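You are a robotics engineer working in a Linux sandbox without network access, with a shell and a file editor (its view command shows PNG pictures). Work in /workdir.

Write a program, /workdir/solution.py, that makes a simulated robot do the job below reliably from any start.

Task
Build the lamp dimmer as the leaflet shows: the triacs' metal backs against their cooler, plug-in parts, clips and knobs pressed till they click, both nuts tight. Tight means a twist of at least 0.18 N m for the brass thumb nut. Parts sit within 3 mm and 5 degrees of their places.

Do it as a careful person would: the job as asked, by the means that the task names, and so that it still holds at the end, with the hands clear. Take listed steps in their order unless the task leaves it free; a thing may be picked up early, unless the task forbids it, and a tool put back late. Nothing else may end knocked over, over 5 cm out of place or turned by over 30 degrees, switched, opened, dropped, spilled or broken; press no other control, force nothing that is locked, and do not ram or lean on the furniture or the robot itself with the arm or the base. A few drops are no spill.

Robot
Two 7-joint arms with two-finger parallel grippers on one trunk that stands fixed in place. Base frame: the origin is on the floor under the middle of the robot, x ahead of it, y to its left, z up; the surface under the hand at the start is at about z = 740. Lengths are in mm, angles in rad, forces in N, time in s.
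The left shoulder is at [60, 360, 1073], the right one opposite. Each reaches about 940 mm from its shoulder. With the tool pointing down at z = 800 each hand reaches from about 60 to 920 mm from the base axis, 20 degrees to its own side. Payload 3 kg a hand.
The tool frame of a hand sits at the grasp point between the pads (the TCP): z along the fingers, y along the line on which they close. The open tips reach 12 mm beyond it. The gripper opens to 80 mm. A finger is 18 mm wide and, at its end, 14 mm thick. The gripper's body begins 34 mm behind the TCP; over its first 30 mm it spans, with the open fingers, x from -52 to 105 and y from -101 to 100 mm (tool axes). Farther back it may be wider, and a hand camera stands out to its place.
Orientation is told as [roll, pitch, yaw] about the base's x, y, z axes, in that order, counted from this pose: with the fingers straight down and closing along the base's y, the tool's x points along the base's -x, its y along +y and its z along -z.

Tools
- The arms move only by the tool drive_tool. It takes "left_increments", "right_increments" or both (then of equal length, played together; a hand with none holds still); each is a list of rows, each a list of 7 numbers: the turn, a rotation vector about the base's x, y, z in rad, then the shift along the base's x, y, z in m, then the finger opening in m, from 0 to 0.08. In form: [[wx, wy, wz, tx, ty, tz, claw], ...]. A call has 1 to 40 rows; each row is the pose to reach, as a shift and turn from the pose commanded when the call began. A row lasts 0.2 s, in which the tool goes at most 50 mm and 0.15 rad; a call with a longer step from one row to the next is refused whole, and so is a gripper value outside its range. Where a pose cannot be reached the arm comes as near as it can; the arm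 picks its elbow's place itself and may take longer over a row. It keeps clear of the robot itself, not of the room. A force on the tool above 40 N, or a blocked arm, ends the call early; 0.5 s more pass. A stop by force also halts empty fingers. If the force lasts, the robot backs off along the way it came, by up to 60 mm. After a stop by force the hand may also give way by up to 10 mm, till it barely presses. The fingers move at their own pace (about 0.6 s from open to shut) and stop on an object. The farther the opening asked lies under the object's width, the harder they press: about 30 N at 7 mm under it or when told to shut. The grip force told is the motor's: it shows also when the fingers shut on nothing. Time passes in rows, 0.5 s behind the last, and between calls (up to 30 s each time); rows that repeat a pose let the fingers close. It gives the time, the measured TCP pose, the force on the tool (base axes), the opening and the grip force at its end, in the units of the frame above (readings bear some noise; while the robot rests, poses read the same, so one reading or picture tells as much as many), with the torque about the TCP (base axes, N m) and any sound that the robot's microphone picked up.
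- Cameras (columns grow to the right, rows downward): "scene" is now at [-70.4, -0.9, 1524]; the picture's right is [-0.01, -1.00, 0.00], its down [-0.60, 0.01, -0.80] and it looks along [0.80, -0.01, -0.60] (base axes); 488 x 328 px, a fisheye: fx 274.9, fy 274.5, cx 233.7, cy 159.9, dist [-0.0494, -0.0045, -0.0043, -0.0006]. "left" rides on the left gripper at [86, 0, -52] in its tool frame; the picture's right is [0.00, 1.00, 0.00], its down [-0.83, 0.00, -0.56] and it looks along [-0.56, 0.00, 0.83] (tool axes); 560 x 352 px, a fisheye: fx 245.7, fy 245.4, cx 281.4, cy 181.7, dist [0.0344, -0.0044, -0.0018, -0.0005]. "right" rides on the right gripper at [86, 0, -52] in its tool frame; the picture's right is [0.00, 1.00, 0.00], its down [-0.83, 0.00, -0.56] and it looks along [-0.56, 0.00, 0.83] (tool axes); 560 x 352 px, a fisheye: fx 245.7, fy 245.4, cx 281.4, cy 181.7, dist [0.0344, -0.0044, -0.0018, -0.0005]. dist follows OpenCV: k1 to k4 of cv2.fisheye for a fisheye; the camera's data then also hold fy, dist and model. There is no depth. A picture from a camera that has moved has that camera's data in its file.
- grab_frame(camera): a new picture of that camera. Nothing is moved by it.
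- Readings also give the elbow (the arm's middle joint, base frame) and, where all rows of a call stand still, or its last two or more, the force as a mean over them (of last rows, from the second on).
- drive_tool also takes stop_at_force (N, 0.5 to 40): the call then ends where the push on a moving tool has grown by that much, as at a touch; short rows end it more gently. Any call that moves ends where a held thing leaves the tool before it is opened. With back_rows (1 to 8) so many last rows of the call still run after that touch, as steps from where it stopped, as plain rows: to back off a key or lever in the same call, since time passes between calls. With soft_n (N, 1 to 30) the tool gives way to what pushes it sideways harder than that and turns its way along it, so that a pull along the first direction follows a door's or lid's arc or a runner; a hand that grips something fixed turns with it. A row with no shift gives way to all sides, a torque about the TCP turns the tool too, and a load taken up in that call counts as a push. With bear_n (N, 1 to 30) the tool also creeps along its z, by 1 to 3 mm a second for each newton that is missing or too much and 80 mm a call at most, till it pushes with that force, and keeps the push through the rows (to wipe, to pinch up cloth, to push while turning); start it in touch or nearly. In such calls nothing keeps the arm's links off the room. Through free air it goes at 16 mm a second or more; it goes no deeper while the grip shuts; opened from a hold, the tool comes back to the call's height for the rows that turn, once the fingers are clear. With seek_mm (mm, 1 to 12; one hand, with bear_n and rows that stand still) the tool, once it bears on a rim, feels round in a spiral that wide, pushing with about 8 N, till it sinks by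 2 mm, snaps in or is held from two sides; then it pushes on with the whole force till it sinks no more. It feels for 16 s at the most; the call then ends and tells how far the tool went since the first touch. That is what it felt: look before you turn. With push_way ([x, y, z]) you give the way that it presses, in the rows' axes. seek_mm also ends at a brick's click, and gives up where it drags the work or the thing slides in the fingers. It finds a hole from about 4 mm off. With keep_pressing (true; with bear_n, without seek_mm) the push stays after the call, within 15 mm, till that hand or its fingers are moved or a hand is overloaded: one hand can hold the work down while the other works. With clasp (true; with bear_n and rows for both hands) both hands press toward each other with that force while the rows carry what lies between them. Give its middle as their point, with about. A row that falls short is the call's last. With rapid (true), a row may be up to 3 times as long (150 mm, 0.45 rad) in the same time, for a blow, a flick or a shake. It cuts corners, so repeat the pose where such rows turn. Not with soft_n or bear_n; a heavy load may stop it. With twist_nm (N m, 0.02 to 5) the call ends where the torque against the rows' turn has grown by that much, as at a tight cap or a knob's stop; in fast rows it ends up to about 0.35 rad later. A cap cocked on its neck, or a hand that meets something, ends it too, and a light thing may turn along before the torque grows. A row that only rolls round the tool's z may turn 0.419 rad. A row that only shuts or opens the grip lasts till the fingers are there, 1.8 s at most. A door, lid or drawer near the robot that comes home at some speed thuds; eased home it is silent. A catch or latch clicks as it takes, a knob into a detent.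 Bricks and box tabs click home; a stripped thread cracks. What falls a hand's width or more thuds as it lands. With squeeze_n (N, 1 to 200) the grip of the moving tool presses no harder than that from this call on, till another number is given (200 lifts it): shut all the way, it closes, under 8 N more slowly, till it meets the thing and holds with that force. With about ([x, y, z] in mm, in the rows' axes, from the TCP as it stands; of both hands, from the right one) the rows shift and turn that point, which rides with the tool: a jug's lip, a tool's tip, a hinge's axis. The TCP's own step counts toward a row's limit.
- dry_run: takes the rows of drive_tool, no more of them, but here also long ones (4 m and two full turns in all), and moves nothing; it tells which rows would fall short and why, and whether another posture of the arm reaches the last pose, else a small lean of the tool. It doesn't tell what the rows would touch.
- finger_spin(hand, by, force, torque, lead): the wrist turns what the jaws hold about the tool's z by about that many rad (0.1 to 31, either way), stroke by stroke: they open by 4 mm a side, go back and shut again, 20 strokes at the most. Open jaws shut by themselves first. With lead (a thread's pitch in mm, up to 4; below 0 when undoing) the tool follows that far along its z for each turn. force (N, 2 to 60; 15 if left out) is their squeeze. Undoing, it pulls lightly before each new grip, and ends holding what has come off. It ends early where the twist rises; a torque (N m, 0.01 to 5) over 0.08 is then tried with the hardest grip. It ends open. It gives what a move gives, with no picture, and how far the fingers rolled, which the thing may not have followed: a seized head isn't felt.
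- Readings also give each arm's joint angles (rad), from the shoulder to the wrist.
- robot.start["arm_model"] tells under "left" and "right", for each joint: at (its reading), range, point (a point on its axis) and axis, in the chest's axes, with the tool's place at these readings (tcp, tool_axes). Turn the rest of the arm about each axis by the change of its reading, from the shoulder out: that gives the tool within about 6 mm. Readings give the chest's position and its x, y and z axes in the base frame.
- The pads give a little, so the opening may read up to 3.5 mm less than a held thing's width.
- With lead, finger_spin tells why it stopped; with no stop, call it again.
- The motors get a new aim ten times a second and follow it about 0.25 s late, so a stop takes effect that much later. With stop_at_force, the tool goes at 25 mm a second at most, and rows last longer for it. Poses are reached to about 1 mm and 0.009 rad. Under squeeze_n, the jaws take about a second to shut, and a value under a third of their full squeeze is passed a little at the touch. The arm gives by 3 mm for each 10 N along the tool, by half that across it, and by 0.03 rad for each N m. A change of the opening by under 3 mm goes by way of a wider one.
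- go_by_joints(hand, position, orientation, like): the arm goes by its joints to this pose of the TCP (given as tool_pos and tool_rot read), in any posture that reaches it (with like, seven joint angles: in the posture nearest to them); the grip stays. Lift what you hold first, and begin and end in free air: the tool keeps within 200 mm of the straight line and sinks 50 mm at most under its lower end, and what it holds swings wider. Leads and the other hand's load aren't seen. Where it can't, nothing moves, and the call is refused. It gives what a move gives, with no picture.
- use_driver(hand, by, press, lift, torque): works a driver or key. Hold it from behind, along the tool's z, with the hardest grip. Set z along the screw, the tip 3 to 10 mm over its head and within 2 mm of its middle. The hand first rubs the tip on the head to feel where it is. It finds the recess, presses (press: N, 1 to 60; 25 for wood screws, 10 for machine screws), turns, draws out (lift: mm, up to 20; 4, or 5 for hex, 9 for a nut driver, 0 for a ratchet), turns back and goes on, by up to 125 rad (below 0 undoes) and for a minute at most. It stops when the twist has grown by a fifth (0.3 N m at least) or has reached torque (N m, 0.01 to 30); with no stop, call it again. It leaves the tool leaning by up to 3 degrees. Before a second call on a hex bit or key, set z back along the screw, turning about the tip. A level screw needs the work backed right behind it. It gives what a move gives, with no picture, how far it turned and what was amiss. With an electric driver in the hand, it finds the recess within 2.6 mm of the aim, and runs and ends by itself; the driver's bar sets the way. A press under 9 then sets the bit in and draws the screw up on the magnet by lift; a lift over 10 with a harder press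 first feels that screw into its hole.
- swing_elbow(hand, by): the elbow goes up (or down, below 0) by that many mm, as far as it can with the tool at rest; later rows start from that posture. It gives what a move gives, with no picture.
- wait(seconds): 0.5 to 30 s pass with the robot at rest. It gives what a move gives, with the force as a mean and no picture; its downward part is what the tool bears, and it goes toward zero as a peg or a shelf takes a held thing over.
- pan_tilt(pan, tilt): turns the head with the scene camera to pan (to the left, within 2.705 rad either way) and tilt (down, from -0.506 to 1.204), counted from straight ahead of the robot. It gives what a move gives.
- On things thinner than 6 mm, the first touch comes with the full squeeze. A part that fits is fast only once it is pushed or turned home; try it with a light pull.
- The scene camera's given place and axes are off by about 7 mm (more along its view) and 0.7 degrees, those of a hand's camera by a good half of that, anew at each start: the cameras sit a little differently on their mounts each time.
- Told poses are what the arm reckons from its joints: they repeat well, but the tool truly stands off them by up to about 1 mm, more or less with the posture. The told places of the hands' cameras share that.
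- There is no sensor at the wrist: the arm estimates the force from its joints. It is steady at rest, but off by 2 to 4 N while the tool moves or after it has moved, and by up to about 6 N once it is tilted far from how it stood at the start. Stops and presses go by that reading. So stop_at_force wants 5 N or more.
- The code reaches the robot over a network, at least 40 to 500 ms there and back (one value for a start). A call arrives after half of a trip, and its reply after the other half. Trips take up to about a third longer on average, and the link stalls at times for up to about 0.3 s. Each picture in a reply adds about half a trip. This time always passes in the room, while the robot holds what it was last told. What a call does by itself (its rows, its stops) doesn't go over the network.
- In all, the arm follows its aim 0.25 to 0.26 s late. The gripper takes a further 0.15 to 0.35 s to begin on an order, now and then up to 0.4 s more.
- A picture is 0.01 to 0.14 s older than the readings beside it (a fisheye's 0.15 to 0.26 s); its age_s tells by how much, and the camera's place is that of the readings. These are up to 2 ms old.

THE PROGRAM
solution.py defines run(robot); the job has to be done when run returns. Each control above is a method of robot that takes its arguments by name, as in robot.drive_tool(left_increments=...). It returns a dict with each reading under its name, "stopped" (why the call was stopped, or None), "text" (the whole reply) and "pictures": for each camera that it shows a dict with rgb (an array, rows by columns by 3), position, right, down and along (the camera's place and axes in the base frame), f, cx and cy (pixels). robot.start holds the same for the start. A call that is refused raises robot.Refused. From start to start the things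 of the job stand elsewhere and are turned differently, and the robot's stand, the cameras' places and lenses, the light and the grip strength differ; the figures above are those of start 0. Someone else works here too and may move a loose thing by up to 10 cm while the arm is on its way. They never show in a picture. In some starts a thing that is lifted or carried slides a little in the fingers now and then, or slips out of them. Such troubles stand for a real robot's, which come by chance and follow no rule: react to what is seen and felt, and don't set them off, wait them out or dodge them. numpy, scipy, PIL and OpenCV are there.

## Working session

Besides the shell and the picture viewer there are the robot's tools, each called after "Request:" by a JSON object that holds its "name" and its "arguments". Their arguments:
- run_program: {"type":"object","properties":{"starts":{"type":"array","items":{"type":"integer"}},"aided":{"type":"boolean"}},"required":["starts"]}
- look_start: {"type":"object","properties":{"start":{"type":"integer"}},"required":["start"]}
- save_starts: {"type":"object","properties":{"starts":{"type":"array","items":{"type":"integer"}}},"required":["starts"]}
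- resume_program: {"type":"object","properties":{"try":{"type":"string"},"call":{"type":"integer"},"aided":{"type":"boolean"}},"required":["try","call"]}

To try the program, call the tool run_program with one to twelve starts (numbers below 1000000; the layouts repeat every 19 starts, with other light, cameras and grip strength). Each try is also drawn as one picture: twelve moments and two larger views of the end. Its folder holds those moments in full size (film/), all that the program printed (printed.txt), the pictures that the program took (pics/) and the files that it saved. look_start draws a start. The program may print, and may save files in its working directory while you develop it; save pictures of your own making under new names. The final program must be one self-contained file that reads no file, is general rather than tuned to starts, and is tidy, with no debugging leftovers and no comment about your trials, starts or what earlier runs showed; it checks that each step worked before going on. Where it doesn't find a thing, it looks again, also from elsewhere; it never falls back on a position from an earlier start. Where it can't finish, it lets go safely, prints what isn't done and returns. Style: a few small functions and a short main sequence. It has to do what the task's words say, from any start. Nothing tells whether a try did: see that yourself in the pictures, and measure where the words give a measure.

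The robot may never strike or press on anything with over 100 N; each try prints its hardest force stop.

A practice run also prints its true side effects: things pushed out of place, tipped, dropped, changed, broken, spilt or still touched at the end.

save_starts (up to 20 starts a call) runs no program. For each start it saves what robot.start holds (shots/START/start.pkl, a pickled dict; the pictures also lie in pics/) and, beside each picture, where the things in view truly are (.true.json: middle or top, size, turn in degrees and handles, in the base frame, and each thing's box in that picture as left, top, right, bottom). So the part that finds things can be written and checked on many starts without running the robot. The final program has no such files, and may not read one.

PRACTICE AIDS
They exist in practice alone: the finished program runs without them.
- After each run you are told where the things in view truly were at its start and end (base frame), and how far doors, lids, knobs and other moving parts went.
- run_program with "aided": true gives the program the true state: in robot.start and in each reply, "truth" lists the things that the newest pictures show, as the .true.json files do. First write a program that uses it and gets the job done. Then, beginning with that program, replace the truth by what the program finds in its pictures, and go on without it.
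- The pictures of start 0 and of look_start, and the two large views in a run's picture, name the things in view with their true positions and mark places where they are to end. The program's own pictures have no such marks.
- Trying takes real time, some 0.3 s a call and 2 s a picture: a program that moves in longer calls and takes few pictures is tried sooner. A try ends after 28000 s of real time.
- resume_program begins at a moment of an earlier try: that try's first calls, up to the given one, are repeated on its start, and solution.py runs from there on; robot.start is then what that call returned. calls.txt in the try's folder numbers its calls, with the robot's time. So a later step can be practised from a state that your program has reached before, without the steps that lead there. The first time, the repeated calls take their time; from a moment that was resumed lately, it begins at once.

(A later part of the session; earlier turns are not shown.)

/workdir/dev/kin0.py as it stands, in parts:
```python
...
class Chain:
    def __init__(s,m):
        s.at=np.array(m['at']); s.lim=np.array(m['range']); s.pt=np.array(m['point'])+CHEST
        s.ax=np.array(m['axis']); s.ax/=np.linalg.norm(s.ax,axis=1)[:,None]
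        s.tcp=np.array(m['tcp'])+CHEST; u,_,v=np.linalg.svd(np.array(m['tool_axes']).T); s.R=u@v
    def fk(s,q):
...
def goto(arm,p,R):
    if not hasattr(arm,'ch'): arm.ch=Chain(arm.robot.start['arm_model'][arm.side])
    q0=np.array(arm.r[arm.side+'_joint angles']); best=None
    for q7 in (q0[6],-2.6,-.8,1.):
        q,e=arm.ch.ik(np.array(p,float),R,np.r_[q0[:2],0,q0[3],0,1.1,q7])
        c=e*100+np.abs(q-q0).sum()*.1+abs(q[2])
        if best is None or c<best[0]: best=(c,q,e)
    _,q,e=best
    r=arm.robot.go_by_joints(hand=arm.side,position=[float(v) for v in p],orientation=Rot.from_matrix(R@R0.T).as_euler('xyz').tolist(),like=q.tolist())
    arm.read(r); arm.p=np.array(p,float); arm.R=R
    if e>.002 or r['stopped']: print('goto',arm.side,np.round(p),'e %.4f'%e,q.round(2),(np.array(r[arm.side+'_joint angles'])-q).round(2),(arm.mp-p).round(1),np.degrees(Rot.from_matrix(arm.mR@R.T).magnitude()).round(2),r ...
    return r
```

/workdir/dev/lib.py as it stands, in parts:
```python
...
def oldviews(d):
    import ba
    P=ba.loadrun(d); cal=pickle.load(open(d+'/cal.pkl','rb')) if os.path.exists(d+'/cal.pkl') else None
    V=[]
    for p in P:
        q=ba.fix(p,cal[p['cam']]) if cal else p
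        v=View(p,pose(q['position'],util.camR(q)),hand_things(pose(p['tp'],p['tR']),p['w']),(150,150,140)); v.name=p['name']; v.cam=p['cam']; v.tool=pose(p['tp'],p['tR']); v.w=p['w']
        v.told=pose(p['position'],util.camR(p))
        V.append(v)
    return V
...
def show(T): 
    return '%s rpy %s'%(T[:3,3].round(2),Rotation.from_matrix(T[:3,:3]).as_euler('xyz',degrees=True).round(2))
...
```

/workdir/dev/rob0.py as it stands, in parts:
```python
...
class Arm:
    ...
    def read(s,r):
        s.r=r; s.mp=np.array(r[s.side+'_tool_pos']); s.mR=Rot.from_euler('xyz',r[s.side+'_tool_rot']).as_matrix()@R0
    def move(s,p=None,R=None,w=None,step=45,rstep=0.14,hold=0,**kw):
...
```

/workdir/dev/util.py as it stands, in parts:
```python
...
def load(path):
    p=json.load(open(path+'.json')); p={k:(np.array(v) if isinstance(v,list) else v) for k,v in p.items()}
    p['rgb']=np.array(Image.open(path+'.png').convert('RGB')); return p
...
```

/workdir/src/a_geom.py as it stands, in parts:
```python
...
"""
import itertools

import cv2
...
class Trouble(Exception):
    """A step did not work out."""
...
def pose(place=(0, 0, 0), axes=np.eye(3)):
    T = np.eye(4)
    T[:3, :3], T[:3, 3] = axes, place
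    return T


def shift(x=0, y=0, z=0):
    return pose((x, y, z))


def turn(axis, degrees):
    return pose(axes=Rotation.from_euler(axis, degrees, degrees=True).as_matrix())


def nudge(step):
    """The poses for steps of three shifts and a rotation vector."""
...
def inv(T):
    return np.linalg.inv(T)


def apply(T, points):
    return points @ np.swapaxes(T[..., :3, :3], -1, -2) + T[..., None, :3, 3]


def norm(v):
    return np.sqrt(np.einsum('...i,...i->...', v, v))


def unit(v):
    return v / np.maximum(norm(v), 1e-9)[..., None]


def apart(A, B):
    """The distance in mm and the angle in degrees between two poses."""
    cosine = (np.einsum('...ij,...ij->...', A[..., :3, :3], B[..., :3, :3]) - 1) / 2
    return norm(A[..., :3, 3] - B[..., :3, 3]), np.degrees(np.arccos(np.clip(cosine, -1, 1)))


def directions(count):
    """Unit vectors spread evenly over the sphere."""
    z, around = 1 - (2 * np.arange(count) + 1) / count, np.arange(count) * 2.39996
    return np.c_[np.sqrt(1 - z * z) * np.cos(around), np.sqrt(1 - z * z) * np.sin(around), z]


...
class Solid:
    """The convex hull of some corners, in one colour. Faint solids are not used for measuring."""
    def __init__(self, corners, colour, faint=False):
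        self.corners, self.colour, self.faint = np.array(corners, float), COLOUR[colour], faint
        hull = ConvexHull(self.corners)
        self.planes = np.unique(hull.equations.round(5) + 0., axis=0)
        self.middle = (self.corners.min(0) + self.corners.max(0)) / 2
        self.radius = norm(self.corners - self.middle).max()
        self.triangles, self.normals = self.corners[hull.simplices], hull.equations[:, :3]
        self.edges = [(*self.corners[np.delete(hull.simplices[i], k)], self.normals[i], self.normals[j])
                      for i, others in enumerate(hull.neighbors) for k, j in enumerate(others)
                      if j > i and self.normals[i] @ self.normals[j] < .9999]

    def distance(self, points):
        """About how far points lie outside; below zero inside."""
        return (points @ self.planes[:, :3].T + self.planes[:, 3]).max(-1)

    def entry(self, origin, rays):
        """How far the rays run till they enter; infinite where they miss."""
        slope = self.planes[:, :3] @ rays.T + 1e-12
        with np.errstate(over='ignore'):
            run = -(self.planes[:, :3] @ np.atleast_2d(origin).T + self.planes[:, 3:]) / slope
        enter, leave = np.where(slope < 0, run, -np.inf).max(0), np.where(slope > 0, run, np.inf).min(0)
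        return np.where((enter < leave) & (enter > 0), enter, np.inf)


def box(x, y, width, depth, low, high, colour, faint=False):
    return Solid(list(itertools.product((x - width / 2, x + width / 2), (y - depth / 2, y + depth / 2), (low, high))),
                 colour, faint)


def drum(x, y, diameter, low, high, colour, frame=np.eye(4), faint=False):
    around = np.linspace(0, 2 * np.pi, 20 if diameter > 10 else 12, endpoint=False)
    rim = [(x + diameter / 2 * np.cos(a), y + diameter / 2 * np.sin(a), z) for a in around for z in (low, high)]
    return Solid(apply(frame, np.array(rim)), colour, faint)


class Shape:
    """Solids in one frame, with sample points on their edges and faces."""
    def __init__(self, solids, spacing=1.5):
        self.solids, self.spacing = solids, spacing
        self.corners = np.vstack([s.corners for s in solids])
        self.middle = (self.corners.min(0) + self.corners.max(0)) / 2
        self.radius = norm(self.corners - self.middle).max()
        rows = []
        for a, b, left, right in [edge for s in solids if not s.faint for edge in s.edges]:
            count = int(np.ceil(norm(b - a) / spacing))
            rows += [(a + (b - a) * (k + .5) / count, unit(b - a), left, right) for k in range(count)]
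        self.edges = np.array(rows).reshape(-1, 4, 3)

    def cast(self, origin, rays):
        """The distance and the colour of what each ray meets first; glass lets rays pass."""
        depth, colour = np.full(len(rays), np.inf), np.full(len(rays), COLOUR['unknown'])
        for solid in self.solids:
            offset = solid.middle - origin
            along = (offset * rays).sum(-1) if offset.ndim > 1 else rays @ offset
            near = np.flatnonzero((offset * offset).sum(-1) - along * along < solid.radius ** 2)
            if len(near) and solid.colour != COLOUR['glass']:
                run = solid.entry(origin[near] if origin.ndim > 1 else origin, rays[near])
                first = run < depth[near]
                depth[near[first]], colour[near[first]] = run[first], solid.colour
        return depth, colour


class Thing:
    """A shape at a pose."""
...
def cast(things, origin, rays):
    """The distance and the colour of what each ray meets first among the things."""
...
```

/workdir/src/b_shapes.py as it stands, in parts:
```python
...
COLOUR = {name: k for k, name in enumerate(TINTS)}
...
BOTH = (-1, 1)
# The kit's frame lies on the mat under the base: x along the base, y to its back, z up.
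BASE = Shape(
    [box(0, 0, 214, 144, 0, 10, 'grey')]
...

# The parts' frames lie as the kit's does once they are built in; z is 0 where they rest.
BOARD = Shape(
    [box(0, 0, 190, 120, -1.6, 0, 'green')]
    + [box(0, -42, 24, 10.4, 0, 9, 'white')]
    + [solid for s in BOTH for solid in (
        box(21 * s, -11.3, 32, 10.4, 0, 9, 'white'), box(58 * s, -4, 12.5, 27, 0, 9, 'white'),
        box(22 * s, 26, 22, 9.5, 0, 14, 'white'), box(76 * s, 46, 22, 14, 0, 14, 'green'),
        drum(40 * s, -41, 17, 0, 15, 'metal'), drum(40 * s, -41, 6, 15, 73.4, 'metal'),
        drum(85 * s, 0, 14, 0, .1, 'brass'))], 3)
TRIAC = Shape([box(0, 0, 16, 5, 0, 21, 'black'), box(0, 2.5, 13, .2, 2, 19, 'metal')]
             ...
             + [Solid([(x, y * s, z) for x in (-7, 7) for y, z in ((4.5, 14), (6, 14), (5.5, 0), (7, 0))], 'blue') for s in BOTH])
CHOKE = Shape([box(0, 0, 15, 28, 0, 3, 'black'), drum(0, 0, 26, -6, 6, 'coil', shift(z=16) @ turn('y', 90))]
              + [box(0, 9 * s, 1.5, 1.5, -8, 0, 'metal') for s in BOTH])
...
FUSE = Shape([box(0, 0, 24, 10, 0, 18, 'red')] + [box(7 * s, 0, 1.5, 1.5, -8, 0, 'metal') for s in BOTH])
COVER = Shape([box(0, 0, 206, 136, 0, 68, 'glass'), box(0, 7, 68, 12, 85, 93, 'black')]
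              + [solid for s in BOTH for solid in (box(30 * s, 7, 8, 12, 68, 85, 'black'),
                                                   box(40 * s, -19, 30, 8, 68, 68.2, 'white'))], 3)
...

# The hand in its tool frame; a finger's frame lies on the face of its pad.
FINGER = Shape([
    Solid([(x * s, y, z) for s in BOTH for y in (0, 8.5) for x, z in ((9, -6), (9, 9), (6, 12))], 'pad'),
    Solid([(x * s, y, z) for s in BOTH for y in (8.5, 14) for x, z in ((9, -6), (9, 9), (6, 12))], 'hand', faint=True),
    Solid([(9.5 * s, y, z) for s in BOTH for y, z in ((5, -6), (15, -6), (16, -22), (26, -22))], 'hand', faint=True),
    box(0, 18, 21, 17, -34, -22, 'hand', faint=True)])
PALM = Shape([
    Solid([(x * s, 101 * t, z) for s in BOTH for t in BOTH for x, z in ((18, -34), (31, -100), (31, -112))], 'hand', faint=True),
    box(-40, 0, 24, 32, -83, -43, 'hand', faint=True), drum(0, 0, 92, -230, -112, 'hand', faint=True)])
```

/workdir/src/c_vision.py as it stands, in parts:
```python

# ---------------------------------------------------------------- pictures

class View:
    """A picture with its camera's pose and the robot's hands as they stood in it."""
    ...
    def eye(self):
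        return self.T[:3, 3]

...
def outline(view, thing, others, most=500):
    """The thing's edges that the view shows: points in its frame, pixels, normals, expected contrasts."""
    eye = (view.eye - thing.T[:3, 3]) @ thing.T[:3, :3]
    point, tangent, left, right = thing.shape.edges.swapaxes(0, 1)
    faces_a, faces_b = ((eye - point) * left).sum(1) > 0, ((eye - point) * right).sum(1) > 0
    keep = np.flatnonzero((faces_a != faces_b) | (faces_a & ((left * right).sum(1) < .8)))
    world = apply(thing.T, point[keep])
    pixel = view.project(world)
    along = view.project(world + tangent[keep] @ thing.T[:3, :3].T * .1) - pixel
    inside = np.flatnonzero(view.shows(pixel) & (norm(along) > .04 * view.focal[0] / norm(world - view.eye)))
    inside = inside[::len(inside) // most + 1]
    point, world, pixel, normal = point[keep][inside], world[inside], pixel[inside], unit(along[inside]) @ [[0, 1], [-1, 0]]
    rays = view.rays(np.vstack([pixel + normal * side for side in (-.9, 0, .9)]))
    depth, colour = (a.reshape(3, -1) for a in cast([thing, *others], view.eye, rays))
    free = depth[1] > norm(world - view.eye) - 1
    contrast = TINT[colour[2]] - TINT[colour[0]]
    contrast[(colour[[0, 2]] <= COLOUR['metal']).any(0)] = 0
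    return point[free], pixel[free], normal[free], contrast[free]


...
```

View /workdir/tmp/a.png

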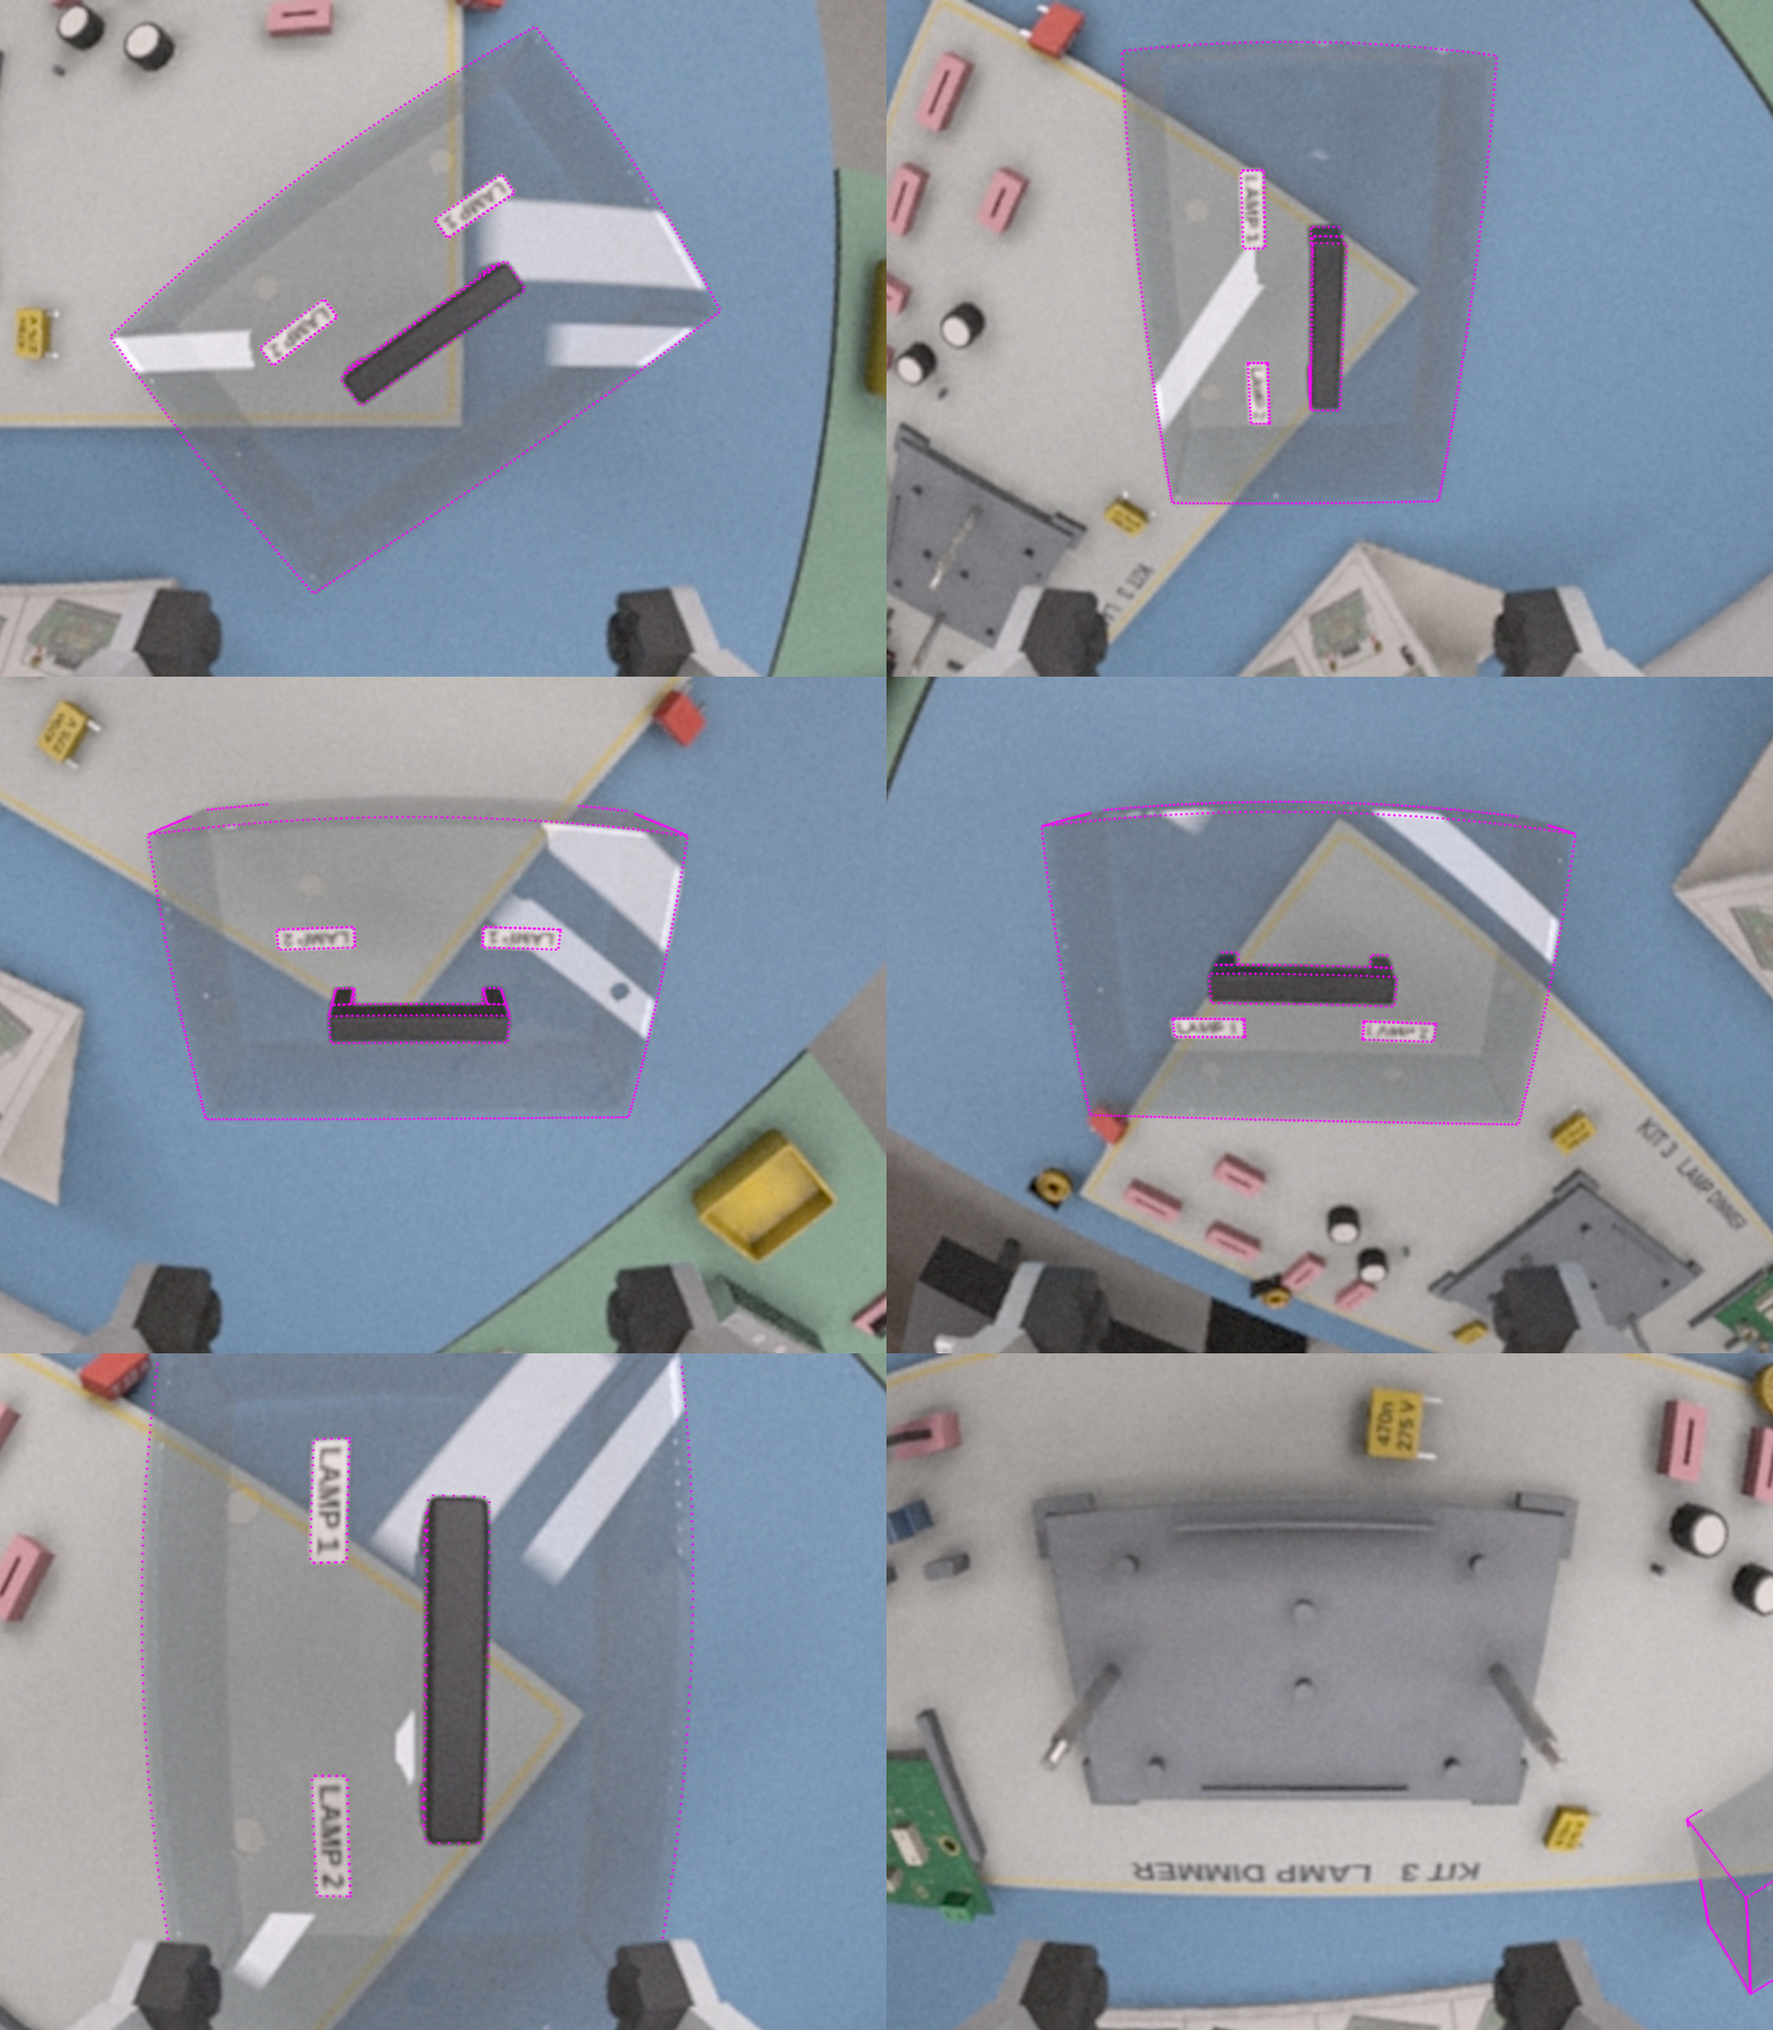

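```bash
cd /workdir && python3 - <<'E'
import re
s=open('src/a_geom.py').read()
s=s.replace("import itertools\n","import functools\nimport itertools\n")
s=s.replace('''        """How far the rays run till they enter; infinite where they miss."""''','''        """How far the rays run till they enter; infinite where they miss or start close by."""''')
s=s.replace('''        with np.errstate(over='ignore'):
            run = -(self.planes[:, :3] @ np.atleast_2d(origin).T + self.planes[:, 3:]) / slope
''','''        run = -(self.planes[:, :3] @ np.atleast_2d(origin).T + self.planes[:, 3:]) / slope
''').replace("(enter > 0), enter","(enter > 20), enter")
s=s.replace('''        self.corners, self.colour, self.faint = np.array(corners, float), COLOUR[colour], faint
''','''        self.corners, self.colour, self.faint = np.array(corners, float), colour, faint
''')
s=s.replace('''        return (points @ self.planes[:, :3].T + self.planes[:, 3]).max(-1)
''','''        return (self.planes[:, :3] @ points.T + self.planes[:, 3:]).max(0)

    def moved(self, T):
        return Solid(apply(T, self.corners), self.colour, self.faint)
''')
s=s.replace('''def drum(x, y, diameter, low, high, colour, frame=np.eye(4), faint=False):
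    around = np.linspace(0, 2 * np.pi, 20 if diameter > 10 else 12, endpoint=False)
    rim = [(x + diameter / 2 * np.cos(a), y + diameter / 2 * np.sin(a), z) for a in around for z in (low, high)]
    return Solid(apply(frame, np.array(rim)), colour, faint)
''','''def drum(x, y, diameter, low, high, colour, faint=False):
    around = np.linspace(0, 2 * np.pi, 20 if diameter > 10 and not faint else 12, endpoint=False)
    return Solid([(x + diameter / 2 * np.cos(a), y + diameter / 2 * np.sin(a), z) for a in around for z in (low, high)],
                 colour, faint)
''')
a=s.index("        rows = []\n"); b=s.index("    def cast(self")
s=s[:a]+'''        self.edges = self.dotted([s for s in solids if not s.faint], spacing)
        self.wire = self.dotted(solids, max(spacing, 3))[:, 0]

    @staticmethod
    def dotted(solids, spacing):
        """Points along the edges, each with its edge's direction and the normals of the two faces."""
        a, b, left, right = np.array([edge for s in solids for edge in s.edges]).reshape(-1, 4, 3).swapaxes(0, 1)
        count = np.ceil(norm(b - a) / spacing).astype(int)
        edge = np.repeat(np.arange(len(count)), count)
        share = (np.arange(len(edge)) - (np.cumsum(count) - count)[edge] + .5) / count[edge]
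        return np.stack([a[edge] + (b - a)[edge] * share[:, None], unit(b - a)[edge], left[edge], right[edge]], 1)

'''+s[b:]
s=s.replace("solid.colour != COLOUR['glass']","solid.colour != 'glass'").replace("run[first], solid.colour","run[first], COLOUR[solid.colour]")
s+='''

def gaps(shape, poses, things, limit=8.):
    """How far the shape stays from the things at each of its poses, up to a limit; below zero it cuts in."""
    gap = np.full(len(poses), float(limit))
    corners = apply(poses, shape.corners)
    low, high = corners.min((0, 1)) - limit, corners.max((0, 1)) + limit
    things = [t for t in things if norm(t.middle - np.clip(t.middle, low, high)) < t.shape.radius]
    wire = np.vstack([apply(t.T, t.shape.wire) for t in things] + [np.zeros((0, 3))]).astype(np.float32)
    back = inv(poses)
    for solid in shape.solids:
        span = apply(poses, solid.corners)
        near = wire[((wire > span.min((0, 1)) - limit) & (wire < span.max((0, 1)) + limit)).all(1)]
        if len(near):
            planes = (solid.planes @ back).astype(np.float32)
            gap = np.minimum(gap, (planes[..., :3] @ near.T + planes[..., 3:]).max(1).min(1))
    owner = np.repeat(np.arange(len(poses)), len(shape.corners))
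    for thing in things:
        points = apply(inv(thing.T), corners.reshape(-1, 3))
        near = np.flatnonzero(((points > thing.shape.corners.min(0) - limit)
                               & (points < thing.shape.corners.max(0) + limit)).all(1))
        for solid in thing.shape.solids if len(near) else []:
            np.minimum.at(gap, owner[near], solid.distance(points[near]))
    return gap
'''
open('src/a_geom.py','w').write(s)

s=open('src/b_shapes.py').read()
a=s.index("BASE = Shape("); b=s.index("# The parts' frames")
s=s[:a]+'''KIT = Shape(
    [box(0, 0, 759, 298.6, -8, 0, 'mat'), box(0, 0, 210.8, 141, 0, 11.8, 'grey')]
    + [solid for s in BOTH for solid in (drum(85 * s, 0, 8.6, 12, 76.6, 'metal'), drum(85 * s, 0, 6, 76.6, 87.7, 'metal'),
                                         box(0, 61 * s, 100, 2, 12, 16, 'grey', faint=True))]
    + [solid for s in BOTH for t in BOTH for solid in (box(109.5 * s, 64.7 * t, 6, 25.6, 0, 7, 'grey'),
                                                       box(99.7 * s, 74.5 * t, 25.6, 6, 0, 7, 'grey'))]
    + [drum(x, y, 7.7, 12, 20, 'grey') for x, y in ((-70, -48), (70, -48), (-70, 48), (70, 48), (0, -27), (0, 8))], 3)
HOLDERS = [Shape([solid], 3) for solid in (
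    [box(x, -115, 26, 15.2, 0, 13.5, 'pink') for x in (160, 205)]
    + [box(x, -51.5, 14, 22, 0, 10, 'pink') for x in (263, 347)]
    + [box(x, -112, 16, 33.4, 0, 10.5, 'pink') for x in (-160, -210)]
    + [box(x, -115, 38, 15.4, 0, 10.5, 'pink') for x in (-270, -330)]
    + [box(-300, -58, 30.8, 15.8, 0, 10.5, 'pink')]
    + [box(x, -55, 15.4, 7.3, 0, 15.5, 'grey') for x in (160, 205)]
    + [drum(x, -115, 5, 0, 9, 'grey', faint=True) for x in (265, 325)]
    + [drum(x, -52, 4.5, 0, 6.5, 'grey', faint=True) for x in (-160, -220)]
    + [box(x, 70, 8, 100, 0, 10, 'grey') for x in (192, 328)])]
TABLE = Shape([box(0, 100, 1060, 640, -60, -8, 'table', faint=True)], 500)
WALL = Shape([box(790, 0, 400, 3000, -200, 1200, 'unknown', faint=True)], 500)
LEAFLET = Shape([Solid([(x, y, z) for x in (-210, 210) for y, z in ((0, 0), (101.6, 279), (200, 0))], 'paper')], 8)

'''+s[b:]
a=s.index("BOARD = Shape("); b=s.index("TRIAC =")
s=s[:a]+'''BOARD = Shape(
    [box(0, 0, 189.8, 119.8, -1.6, 0, 'green'), box(0, -43, 24.2, 10.3, 0, 9.1, 'white')]
    + [solid for s in BOTH for solid in (
        box(21 * s, -11, 31.8, 10.3, 0, 9.1, 'white'), box(58 * s, -4, 12.3, 27.2, 0, 9.1, 'white'),
        box(22 * s, 26, 21.2, 9.2, 0, 14, 'white'), box(76 * s, 46, 21.6, 13.6, 0, 14.5, 'green'),
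        drum(40 * s, -43, 17.8, 0, 17.5, 'metal'), drum(40 * s, -43, 6, 17.5, 73, 'metal'),
        drum(84.8 * s, 0, 13.8, 0, .1, 'brass'), drum(42 * s, 43.6, 8.5, 0, .1, 'brass'))], 3)
'''+s[b:]
s=s.replace("drum(0, 0, 26, -6, 6, 'coil', shift(z=16) @ turn('y', 90))","drum(0, 0, 26, -6, 6, 'coil').moved(shift(z=16) @ turn('y', 90))")
a=s.index("COVER = Shape("); b=s.index("NUT =")
s=s[:a]+'''COVER = Shape([box(0, 0, 205.2, 134.8, 0, 68, 'glass'), box(0, 7, 67, 11.6, 83, 92.7, 'black')]
              + [solid for s in BOTH for solid in (box(29.7 * s, 7, 7.5, 11.6, 68, 83, 'black'),
                                                   box(40 * s, -20.6, 30.4, 8.4, 68, 68.2, 'white'))], 3)
'''+s[b:]
a=s.index("# The hand in its tool frame")
s=s[:a]+'''# The hand in its tool frame; a finger's frame lies on the face of its pad.
TIP = [(x * s, z) for s in BOTH for x, z in ((8.8, -5.2), (8.8, 9.1), (5.7, 12.1))]
FINGER = [Solid([(x, y, z) for x, z in TIP for y in (0, 9.2)], 'pad'),
          Solid([(x, y, z) for x, z in TIP for y in (9.2, 14)], 'hand', faint=True),
          Solid([(9.5 * s, y, z) for s in BOTH for y, z in ((6, -5.2), (15, -5.2), (16, -22), (26, -22))], 'hand', faint=True),
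          box(0, 18, 21, 17, -34, -22, 'hand', faint=True)]
PALM = [Solid([(x * s, 101 * t, z) for s in BOTH for t in BOTH for x, z in ((18, -34), (21, -60), (31, -112))], 'hand', faint=True),
        box(-38, 0, 28, 32, -83, -43, 'hand', faint=True), box(87.5, 0, 35, 28, -85, -48, 'hand', faint=True),
        box(50, 0, 60, 28, -105, -78, 'hand', faint=True), box(0, 0, 150, 150, -168, -112, 'hand', faint=True),
        box(0, 0, 100, 100, -290, -168, 'hand', faint=True)]
LINK = Shape([Solid(directions(20) * 78, 'hand', faint=True)], 40)


@functools.lru_cache(maxsize=None)
def hand(width):
    """The whole hand at an opening."""
    return Shape([solid.moved(turn('z', side) @ shift(y=width / 2)) for side in (0, 180) for solid in FINGER] + PALM, 1)
'''
open('src/b_shapes.py','w').write(s)
s=open('src/c_vision.py').read()
s=s.replace('''    keep = np.flatnonzero((faces_a != faces_b) | (faces_a & ((left * right).sum(1) < .8)))
''','''    glass = thing.shape.solids[0].colour == 'glass'
    keep = np.flatnonzero((faces_a != faces_b) | ((faces_a | glass) & ((left * right).sum(1) < .8)))
''')
open('src/c_vision.py','w').write(s)
E
cat > src/e_arm.py <<'E'


# ---------------------------------------------------------------- arms

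DOWN = pose(axes=np.diag([-1., 1., -1.]))


class Arm:
    """One arm: its kinematics, its moves and its camera."""

    def __init__(self, robot, side):
        self.robot, self.side, self.sign = robot, side, 1 if side == 'left' else -1
        model, chest = robot.start['arm_model'][side], pose(robot.start['chest position'], np.array(robot.start['chest axes']).T)
        self.zero, self.limits = np.array(model['at']), np.array(model['range'])
        self.pivots, self.axes = apply(chest, np.array(model['point'])), unit(np.array(model['axis']) @ chest[:3, :3].T)
        self.rest = chest @ pose(model['tcp'], np.array(model['tool_axes']).T)
        self.cross = np.cross(np.eye(3), self.axes[:, None])
        self.read(robot.start)
        self.aim, self.opening = self.T, self.width
        self.mount = inv(self.T) @ camera_pose(robot.start['pictures'][side])
        self.white = np.ones(3)
        self.held, self.grip = None, np.eye(4)

    def read(self, reply):
        def value(name):
            return np.array(reply[f'{self.side}_{name}'], float)
        self.reply, self.q, self.width = reply, value('joint angles'), float(value('width'))
        self.T = pose(value('tool_pos'), Rotation.from_euler('xyz', value('tool_rot')).as_matrix()) @ DOWN
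        self.force = value('ft_force')
        if getattr(self, 'held', None):
            self.held.T = self.T @ self.grip
        return reply

    def frames(self, q):
        """For rows of joint angles: the tool's poses, the joints' places and their axes."""
        angle = (q - self.zero)[..., None, None]
        steps = np.zeros(q.shape + (4, 4))
        steps[..., :3, :3] = np.eye(3) + np.sin(angle) * self.cross + (1 - np.cos(angle)) * (self.cross @ self.cross)
        steps[..., :3, 3], steps[..., 3, 3] = self.pivots - (steps[..., :3, :3] @ self.pivots[..., None])[..., 0], 1
        for k in range(1, 7):
            steps[:, k] = steps[:, k - 1] @ steps[:, k]
        turns = steps[..., :3, :3]
        return steps[:, 6] @ self.rest, (turns @ self.pivots[..., None])[..., 0] + steps[..., :3, 3], (turns @ self.axes[..., None])[..., 0]

    def solve(self, poses, near=None):
        """Joint angles for each pose, with the elbow up, and a cost that is infinite out of reach."""
        seeds = np.array([[0, .3, 0, 1.8, 0, 1.2, roll] for roll in (-2.7, -.8, 1.1)])
        q = np.tile(seeds, (len(poses), 1)) if near is None else np.array(np.broadcast_to(near, (len(poses), 7)))
        goal = np.repeat(poses, len(q) // len(poses), 0)
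        low, high = self.limits[:, 0] + .12, self.limits[:, 1] - .12
        low[3] = .7
        liked, stiff = np.array([0, 0, 0, 2, 0, 1.1, -.8]), np.array([.05, .02, 1, .02, .05, .05, .01])
        for damping in np.geomspace(.02, 2e-5, 22):
            tool, pivots, axes = self.frames(q)
            twist = np.cross(tool[:, :3, :3], goal[:, :3, :3], axis=1).sum(2) / 2
            miss = np.c_[(goal[:, :3, 3] - tool[:, :3, 3]) / 300, unit(twist) * np.radians(apart(tool, goal)[1])[:, None]]
            slopes = np.concatenate([np.cross(axes, tool[:, None, :3, 3] - pivots) / 300, axes], 2)
            over = q - np.clip(q, low + .15, high - .15)
            weight = damping * (stiff + .2 + 20 * (over != 0))
            pull = damping * (stiff * (liked - q) - 20 * over)
            step = np.linalg.solve(slopes @ slopes.swapaxes(1, 2) + weight[:, None] * np.eye(7),
                                   slopes @ miss[..., None] + pull[..., None])[..., 0]
            q = np.clip(q + step * np.minimum(1, .5 / (np.abs(step).max(1, keepdims=True) + 1e-9)), low, high)
        mm, degrees = apart(self.frames(q)[0], goal)
        cost = np.abs(q[:, 2]) + .1 * np.abs(q - self.q).sum(1) + 3 * np.abs(q - np.clip(q, low + .25, high - .25)).sum(1)
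        cost = np.where((mm < 1.5) & (degrees < .5), cost, np.inf).reshape(len(poses), -1)
        row, best = np.arange(len(poses)), cost.argmin(1)
        return q.reshape(len(poses), -1, 7)[row, best], cost[row, best]

    def links(self, q):
        """Poses of balls that cover the arm from the elbow to the wrist."""
        pivots = self.frames(q)[1]
        places = pivots[:, 3, None] + (pivots[:, 5] - pivots[:, 3])[:, None] * np.linspace(0, 1, 6)[:, None]
        return nudge(np.concatenate([places, 0 * places], 2).reshape(-1, 6))

    def body(self):
        """The hand and the arm as things."""
        return [Thing(hand(round(self.width * 2) / 2), self.T)] + [Thing(LINK, T) for T in self.links(self.q[None])]

    def room(self, q, things, limit=25., tools=None, load=True):
        """How far the hand, its load and the arm stay from the things at rows of joint angles."""
        tools = self.frames(q)[0] if tools is None else tools
        gap = np.minimum(gaps(hand(round(self.opening)), tools, things, limit),
                         gaps(LINK, self.links(q), things, limit).reshape(len(q), -1).min(1))
        if self.held and load:
            gap = np.minimum(gap, gaps(self.held.shape, tools @ self.grip, things, limit))
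        return gap

    def swing(self, T, q):
        """Goes to a pose by the joints."""
        with warnings.catch_warnings():
            warnings.simplefilter('ignore')
            angles = Rotation.from_matrix((T @ DOWN)[:3, :3]).as_euler('xyz')
        try:
            reply = self.read(self.robot.go_by_joints(hand=self.side, position=T[:3, 3].tolist(),
                                                      orientation=angles.tolist(), like=q.tolist()))
        except self.robot.Refused as refusal:
            raise Trouble(f'the {self.side} arm cannot go there: {refusal}')
        self.aim = self.T if reply['stopped'] else T
        if reply['stopped']:
            raise Trouble(f'the {self.side} arm was stopped: {reply["stopped"]}')

    def move(self, *poses, opening=None, pace=35., rest=0, **options):
        """Drives the tool along straight lines through the poses; returns the reply."""
        self.opening = self.opening if opening is None else float(np.clip(opening, 0, 80))
        start, path = self.aim, [self.aim]
        for T in poses:
            last = path[-1]
            spin = Rotation.from_matrix(T[:3, :3] @ last[:3, :3].T).as_rotvec()
            count = int(max(norm(T[:3, 3] - last[:3, 3]) / pace, norm(spin) / .12)) + 1
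            path += [pose(last[:3, 3] + (T[:3, 3] - last[:3, 3]) * k, Rotation.from_rotvec(spin * k).as_matrix() @ last[:3, :3])
                     for k in np.arange(1, count + 1) / count]
        rows = [[*Rotation.from_matrix(T[:3, :3] @ start[:3, :3].T).as_rotvec().tolist(),
                 *((T[:3, 3] - start[:3, 3]) / 1000).tolist(), self.opening / 1000]
                for T in (path[1:] or path) + path[-1:] * rest]
        if len(rows) > 40:
            raise Trouble('the way is too long for one move')
        reply = self.read(self.robot.drive_tool(**{f'{self.side}_increments': rows}, **options))
        gave_way = reply['stopped'] or 'bear_n' in options or 'soft_n' in options or apart(self.T, path[-1])[0] > 8
        self.aim = self.T if gave_way else path[-1]
        return reply

    def look(self, hands):
        picture = self.robot.grab_frame(camera=self.side)['pictures'][self.side]
        view = View(picture, self.T @ self.mount, hands, self.white)
        view.arm, view.tool = self, self.T
        return view


def camera_pose(picture):
    u, _, v = np.linalg.svd(np.array([picture['right'], picture['down'], picture['along']]).T)
    return pose(picture['position'], u @ v)
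E
sed -i 's/^import itertools$/import itertools\nimport warnings/' src/a_geom.py
cat > tmp/t6.py <<'E'
exec(open('/workdir/dev/lib.py').read())
class Rb: pass
rb=Rb(); rb.start=pickle.load(open('shots/0/start.pkl','rb'))
L,R=Arm(rb,'left'),Arm(rb,'right')
print(show(L.frames(L.q[None])[0][0]),show(L.T))
import itertools
P=np.array([shift(x,y,800)@turn('z',a)@turn('y',b)@DOWN for x in (400,600,800) for y in (-100,200,400) for a in range(0,360,30) for b in (-30,0,30)])
t=time.time(); q,c=L.solve(P); print(len(P),np.isfinite(c).mean(),time.time()-t)
t=time.time(); q1,c1=L.solve(P[:1]); print(time.time()-t)
print(np.isfinite(c).reshape(3,3,12,3).transpose(0,1,3,2).astype(int).reshape(9,-1))
for x in (850,855,860,865): print(x,L.solve((shift(x,360,800)@DOWN)[None]))
K=shift(705,15,748)@turn('z',-90); th=[Thing(s,K) for s in [KIT,TABLE,WALL]+HOLDERS]+[Thing(BOARD,K@shift(z=21.6)),Thing(COVER,K@shift(-300,80,0))]+R.body()
t=time.time(); g=gaps(hand(30),P,th); print(time.time()-t,(g>3).mean())
t=time.time(); g=L.room(q[:20],th); print(time.time()-t,g)
t=time.time(); hand(31); print(time.time()-t,len(hand(31).wire))
E
sed -i '/^def hand_things/,+1d' dev/lib.py && sed -i 's/hand_things(pose(p\[.tp.\],p\[.tR.\]),p\[.w.\])/[Thing(hand(round(p["w"]*2)\/2),pose(p["tp"],p["tR"]))]/' dev/lib.py && python3 tmp/t6.py
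```

```text
[ 654.79  216.41 1066.52] rpy [ 179.95   -0.06 -179.94] [ 655.   215.7 1066.4] rpy [180.   0. 180.]
324 0.8240740740740741 0.2839772701263428
0.004140615463256836
[[1 1 1 1 1 1 1 1 1 1 1 1 1 1 1 1 1 1 1 1 1 1 1 1 1 1 1 1 1 1 1 1 1 1 1 1]
 [1 0 1 1 1 1 1 1 1 1 1 1 1 1 1 1 1 1 1 1 1 1 1 1 1 1 1 1 1 1 1 1 1 1 1 1]
 [1 1 0 1 1 1 1 1 1 1 1 1 1 1 1 1 1 1 1 1 1 1 1 1 1 1 1 1 1 1 1 1 1 1 1 1]
 [1 1 1 0 0 0 1 1 1 1 1 1 1 1 1 1 1 1 1 1 1 1 1 1 1 1 1 1 1 1 1 1 1 1 0 0]
 [1 1 1 1 1 1 1 1 1 1 1 1 1 1 1 1 1 1 1 1 1 1 1 1 1 1 1 1 1 1 1 1 1 1 1 1]
 [1 1 1 1 1 1 1 1 1 1 1 1 1 1 1 1 1 1 1 1 1 1 1 1 1 1 1 1 1 1 1 1 1 1 1 1]
 [0 0 0 0 0 0 0 0 0 0 1 1 0 0 0 0 0 0 0 0 0 0 0 0 0 0 0 0 0 1 0 0 0 0 0 0]
 [1 1 1 1 0 0 0 0 1 1 1 1 1 1 1 1 1 1 1 1 1 1 1 1 0 0 1 1 1 1 1 1 1 1 0 0]
 [1 1 1 1 0 0 0 0 0 1 1 1 1 1 1 1 1 1 1 1 1 1 1 1 0 0 0 1 1 1 1 1 1 1 1 0]]
850 (array([[ 0.  ,  1.19, -0.  ,  0.87,  0.  ,  1.08, -0.  ]]), array([0.49]))
855 (array([[ 0.  ,  1.23, -0.  ,  0.79,  0.  ,  1.12, -0.  ]]), array([0.73]))
860 (array([[ 0.  ,  1.28, -0.  ,  0.7 ,  0.  ,  1.16, -0.  ]]), array([inf]))
865 (array([[-0.  ,  1.33, -0.  ,  0.7 ,  0.  ,  1.2 , -0.  ]]), array([inf]))
0.17011785507202148 0.7067901234567902
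0.012481689453125 [25. 25. 25. 25. 25. 25. 25. 25. 25. 25. 25. 25. 25. 25. 25. 25. 25. 25. 25. 25.]
0.0059049129486083984 2334
```

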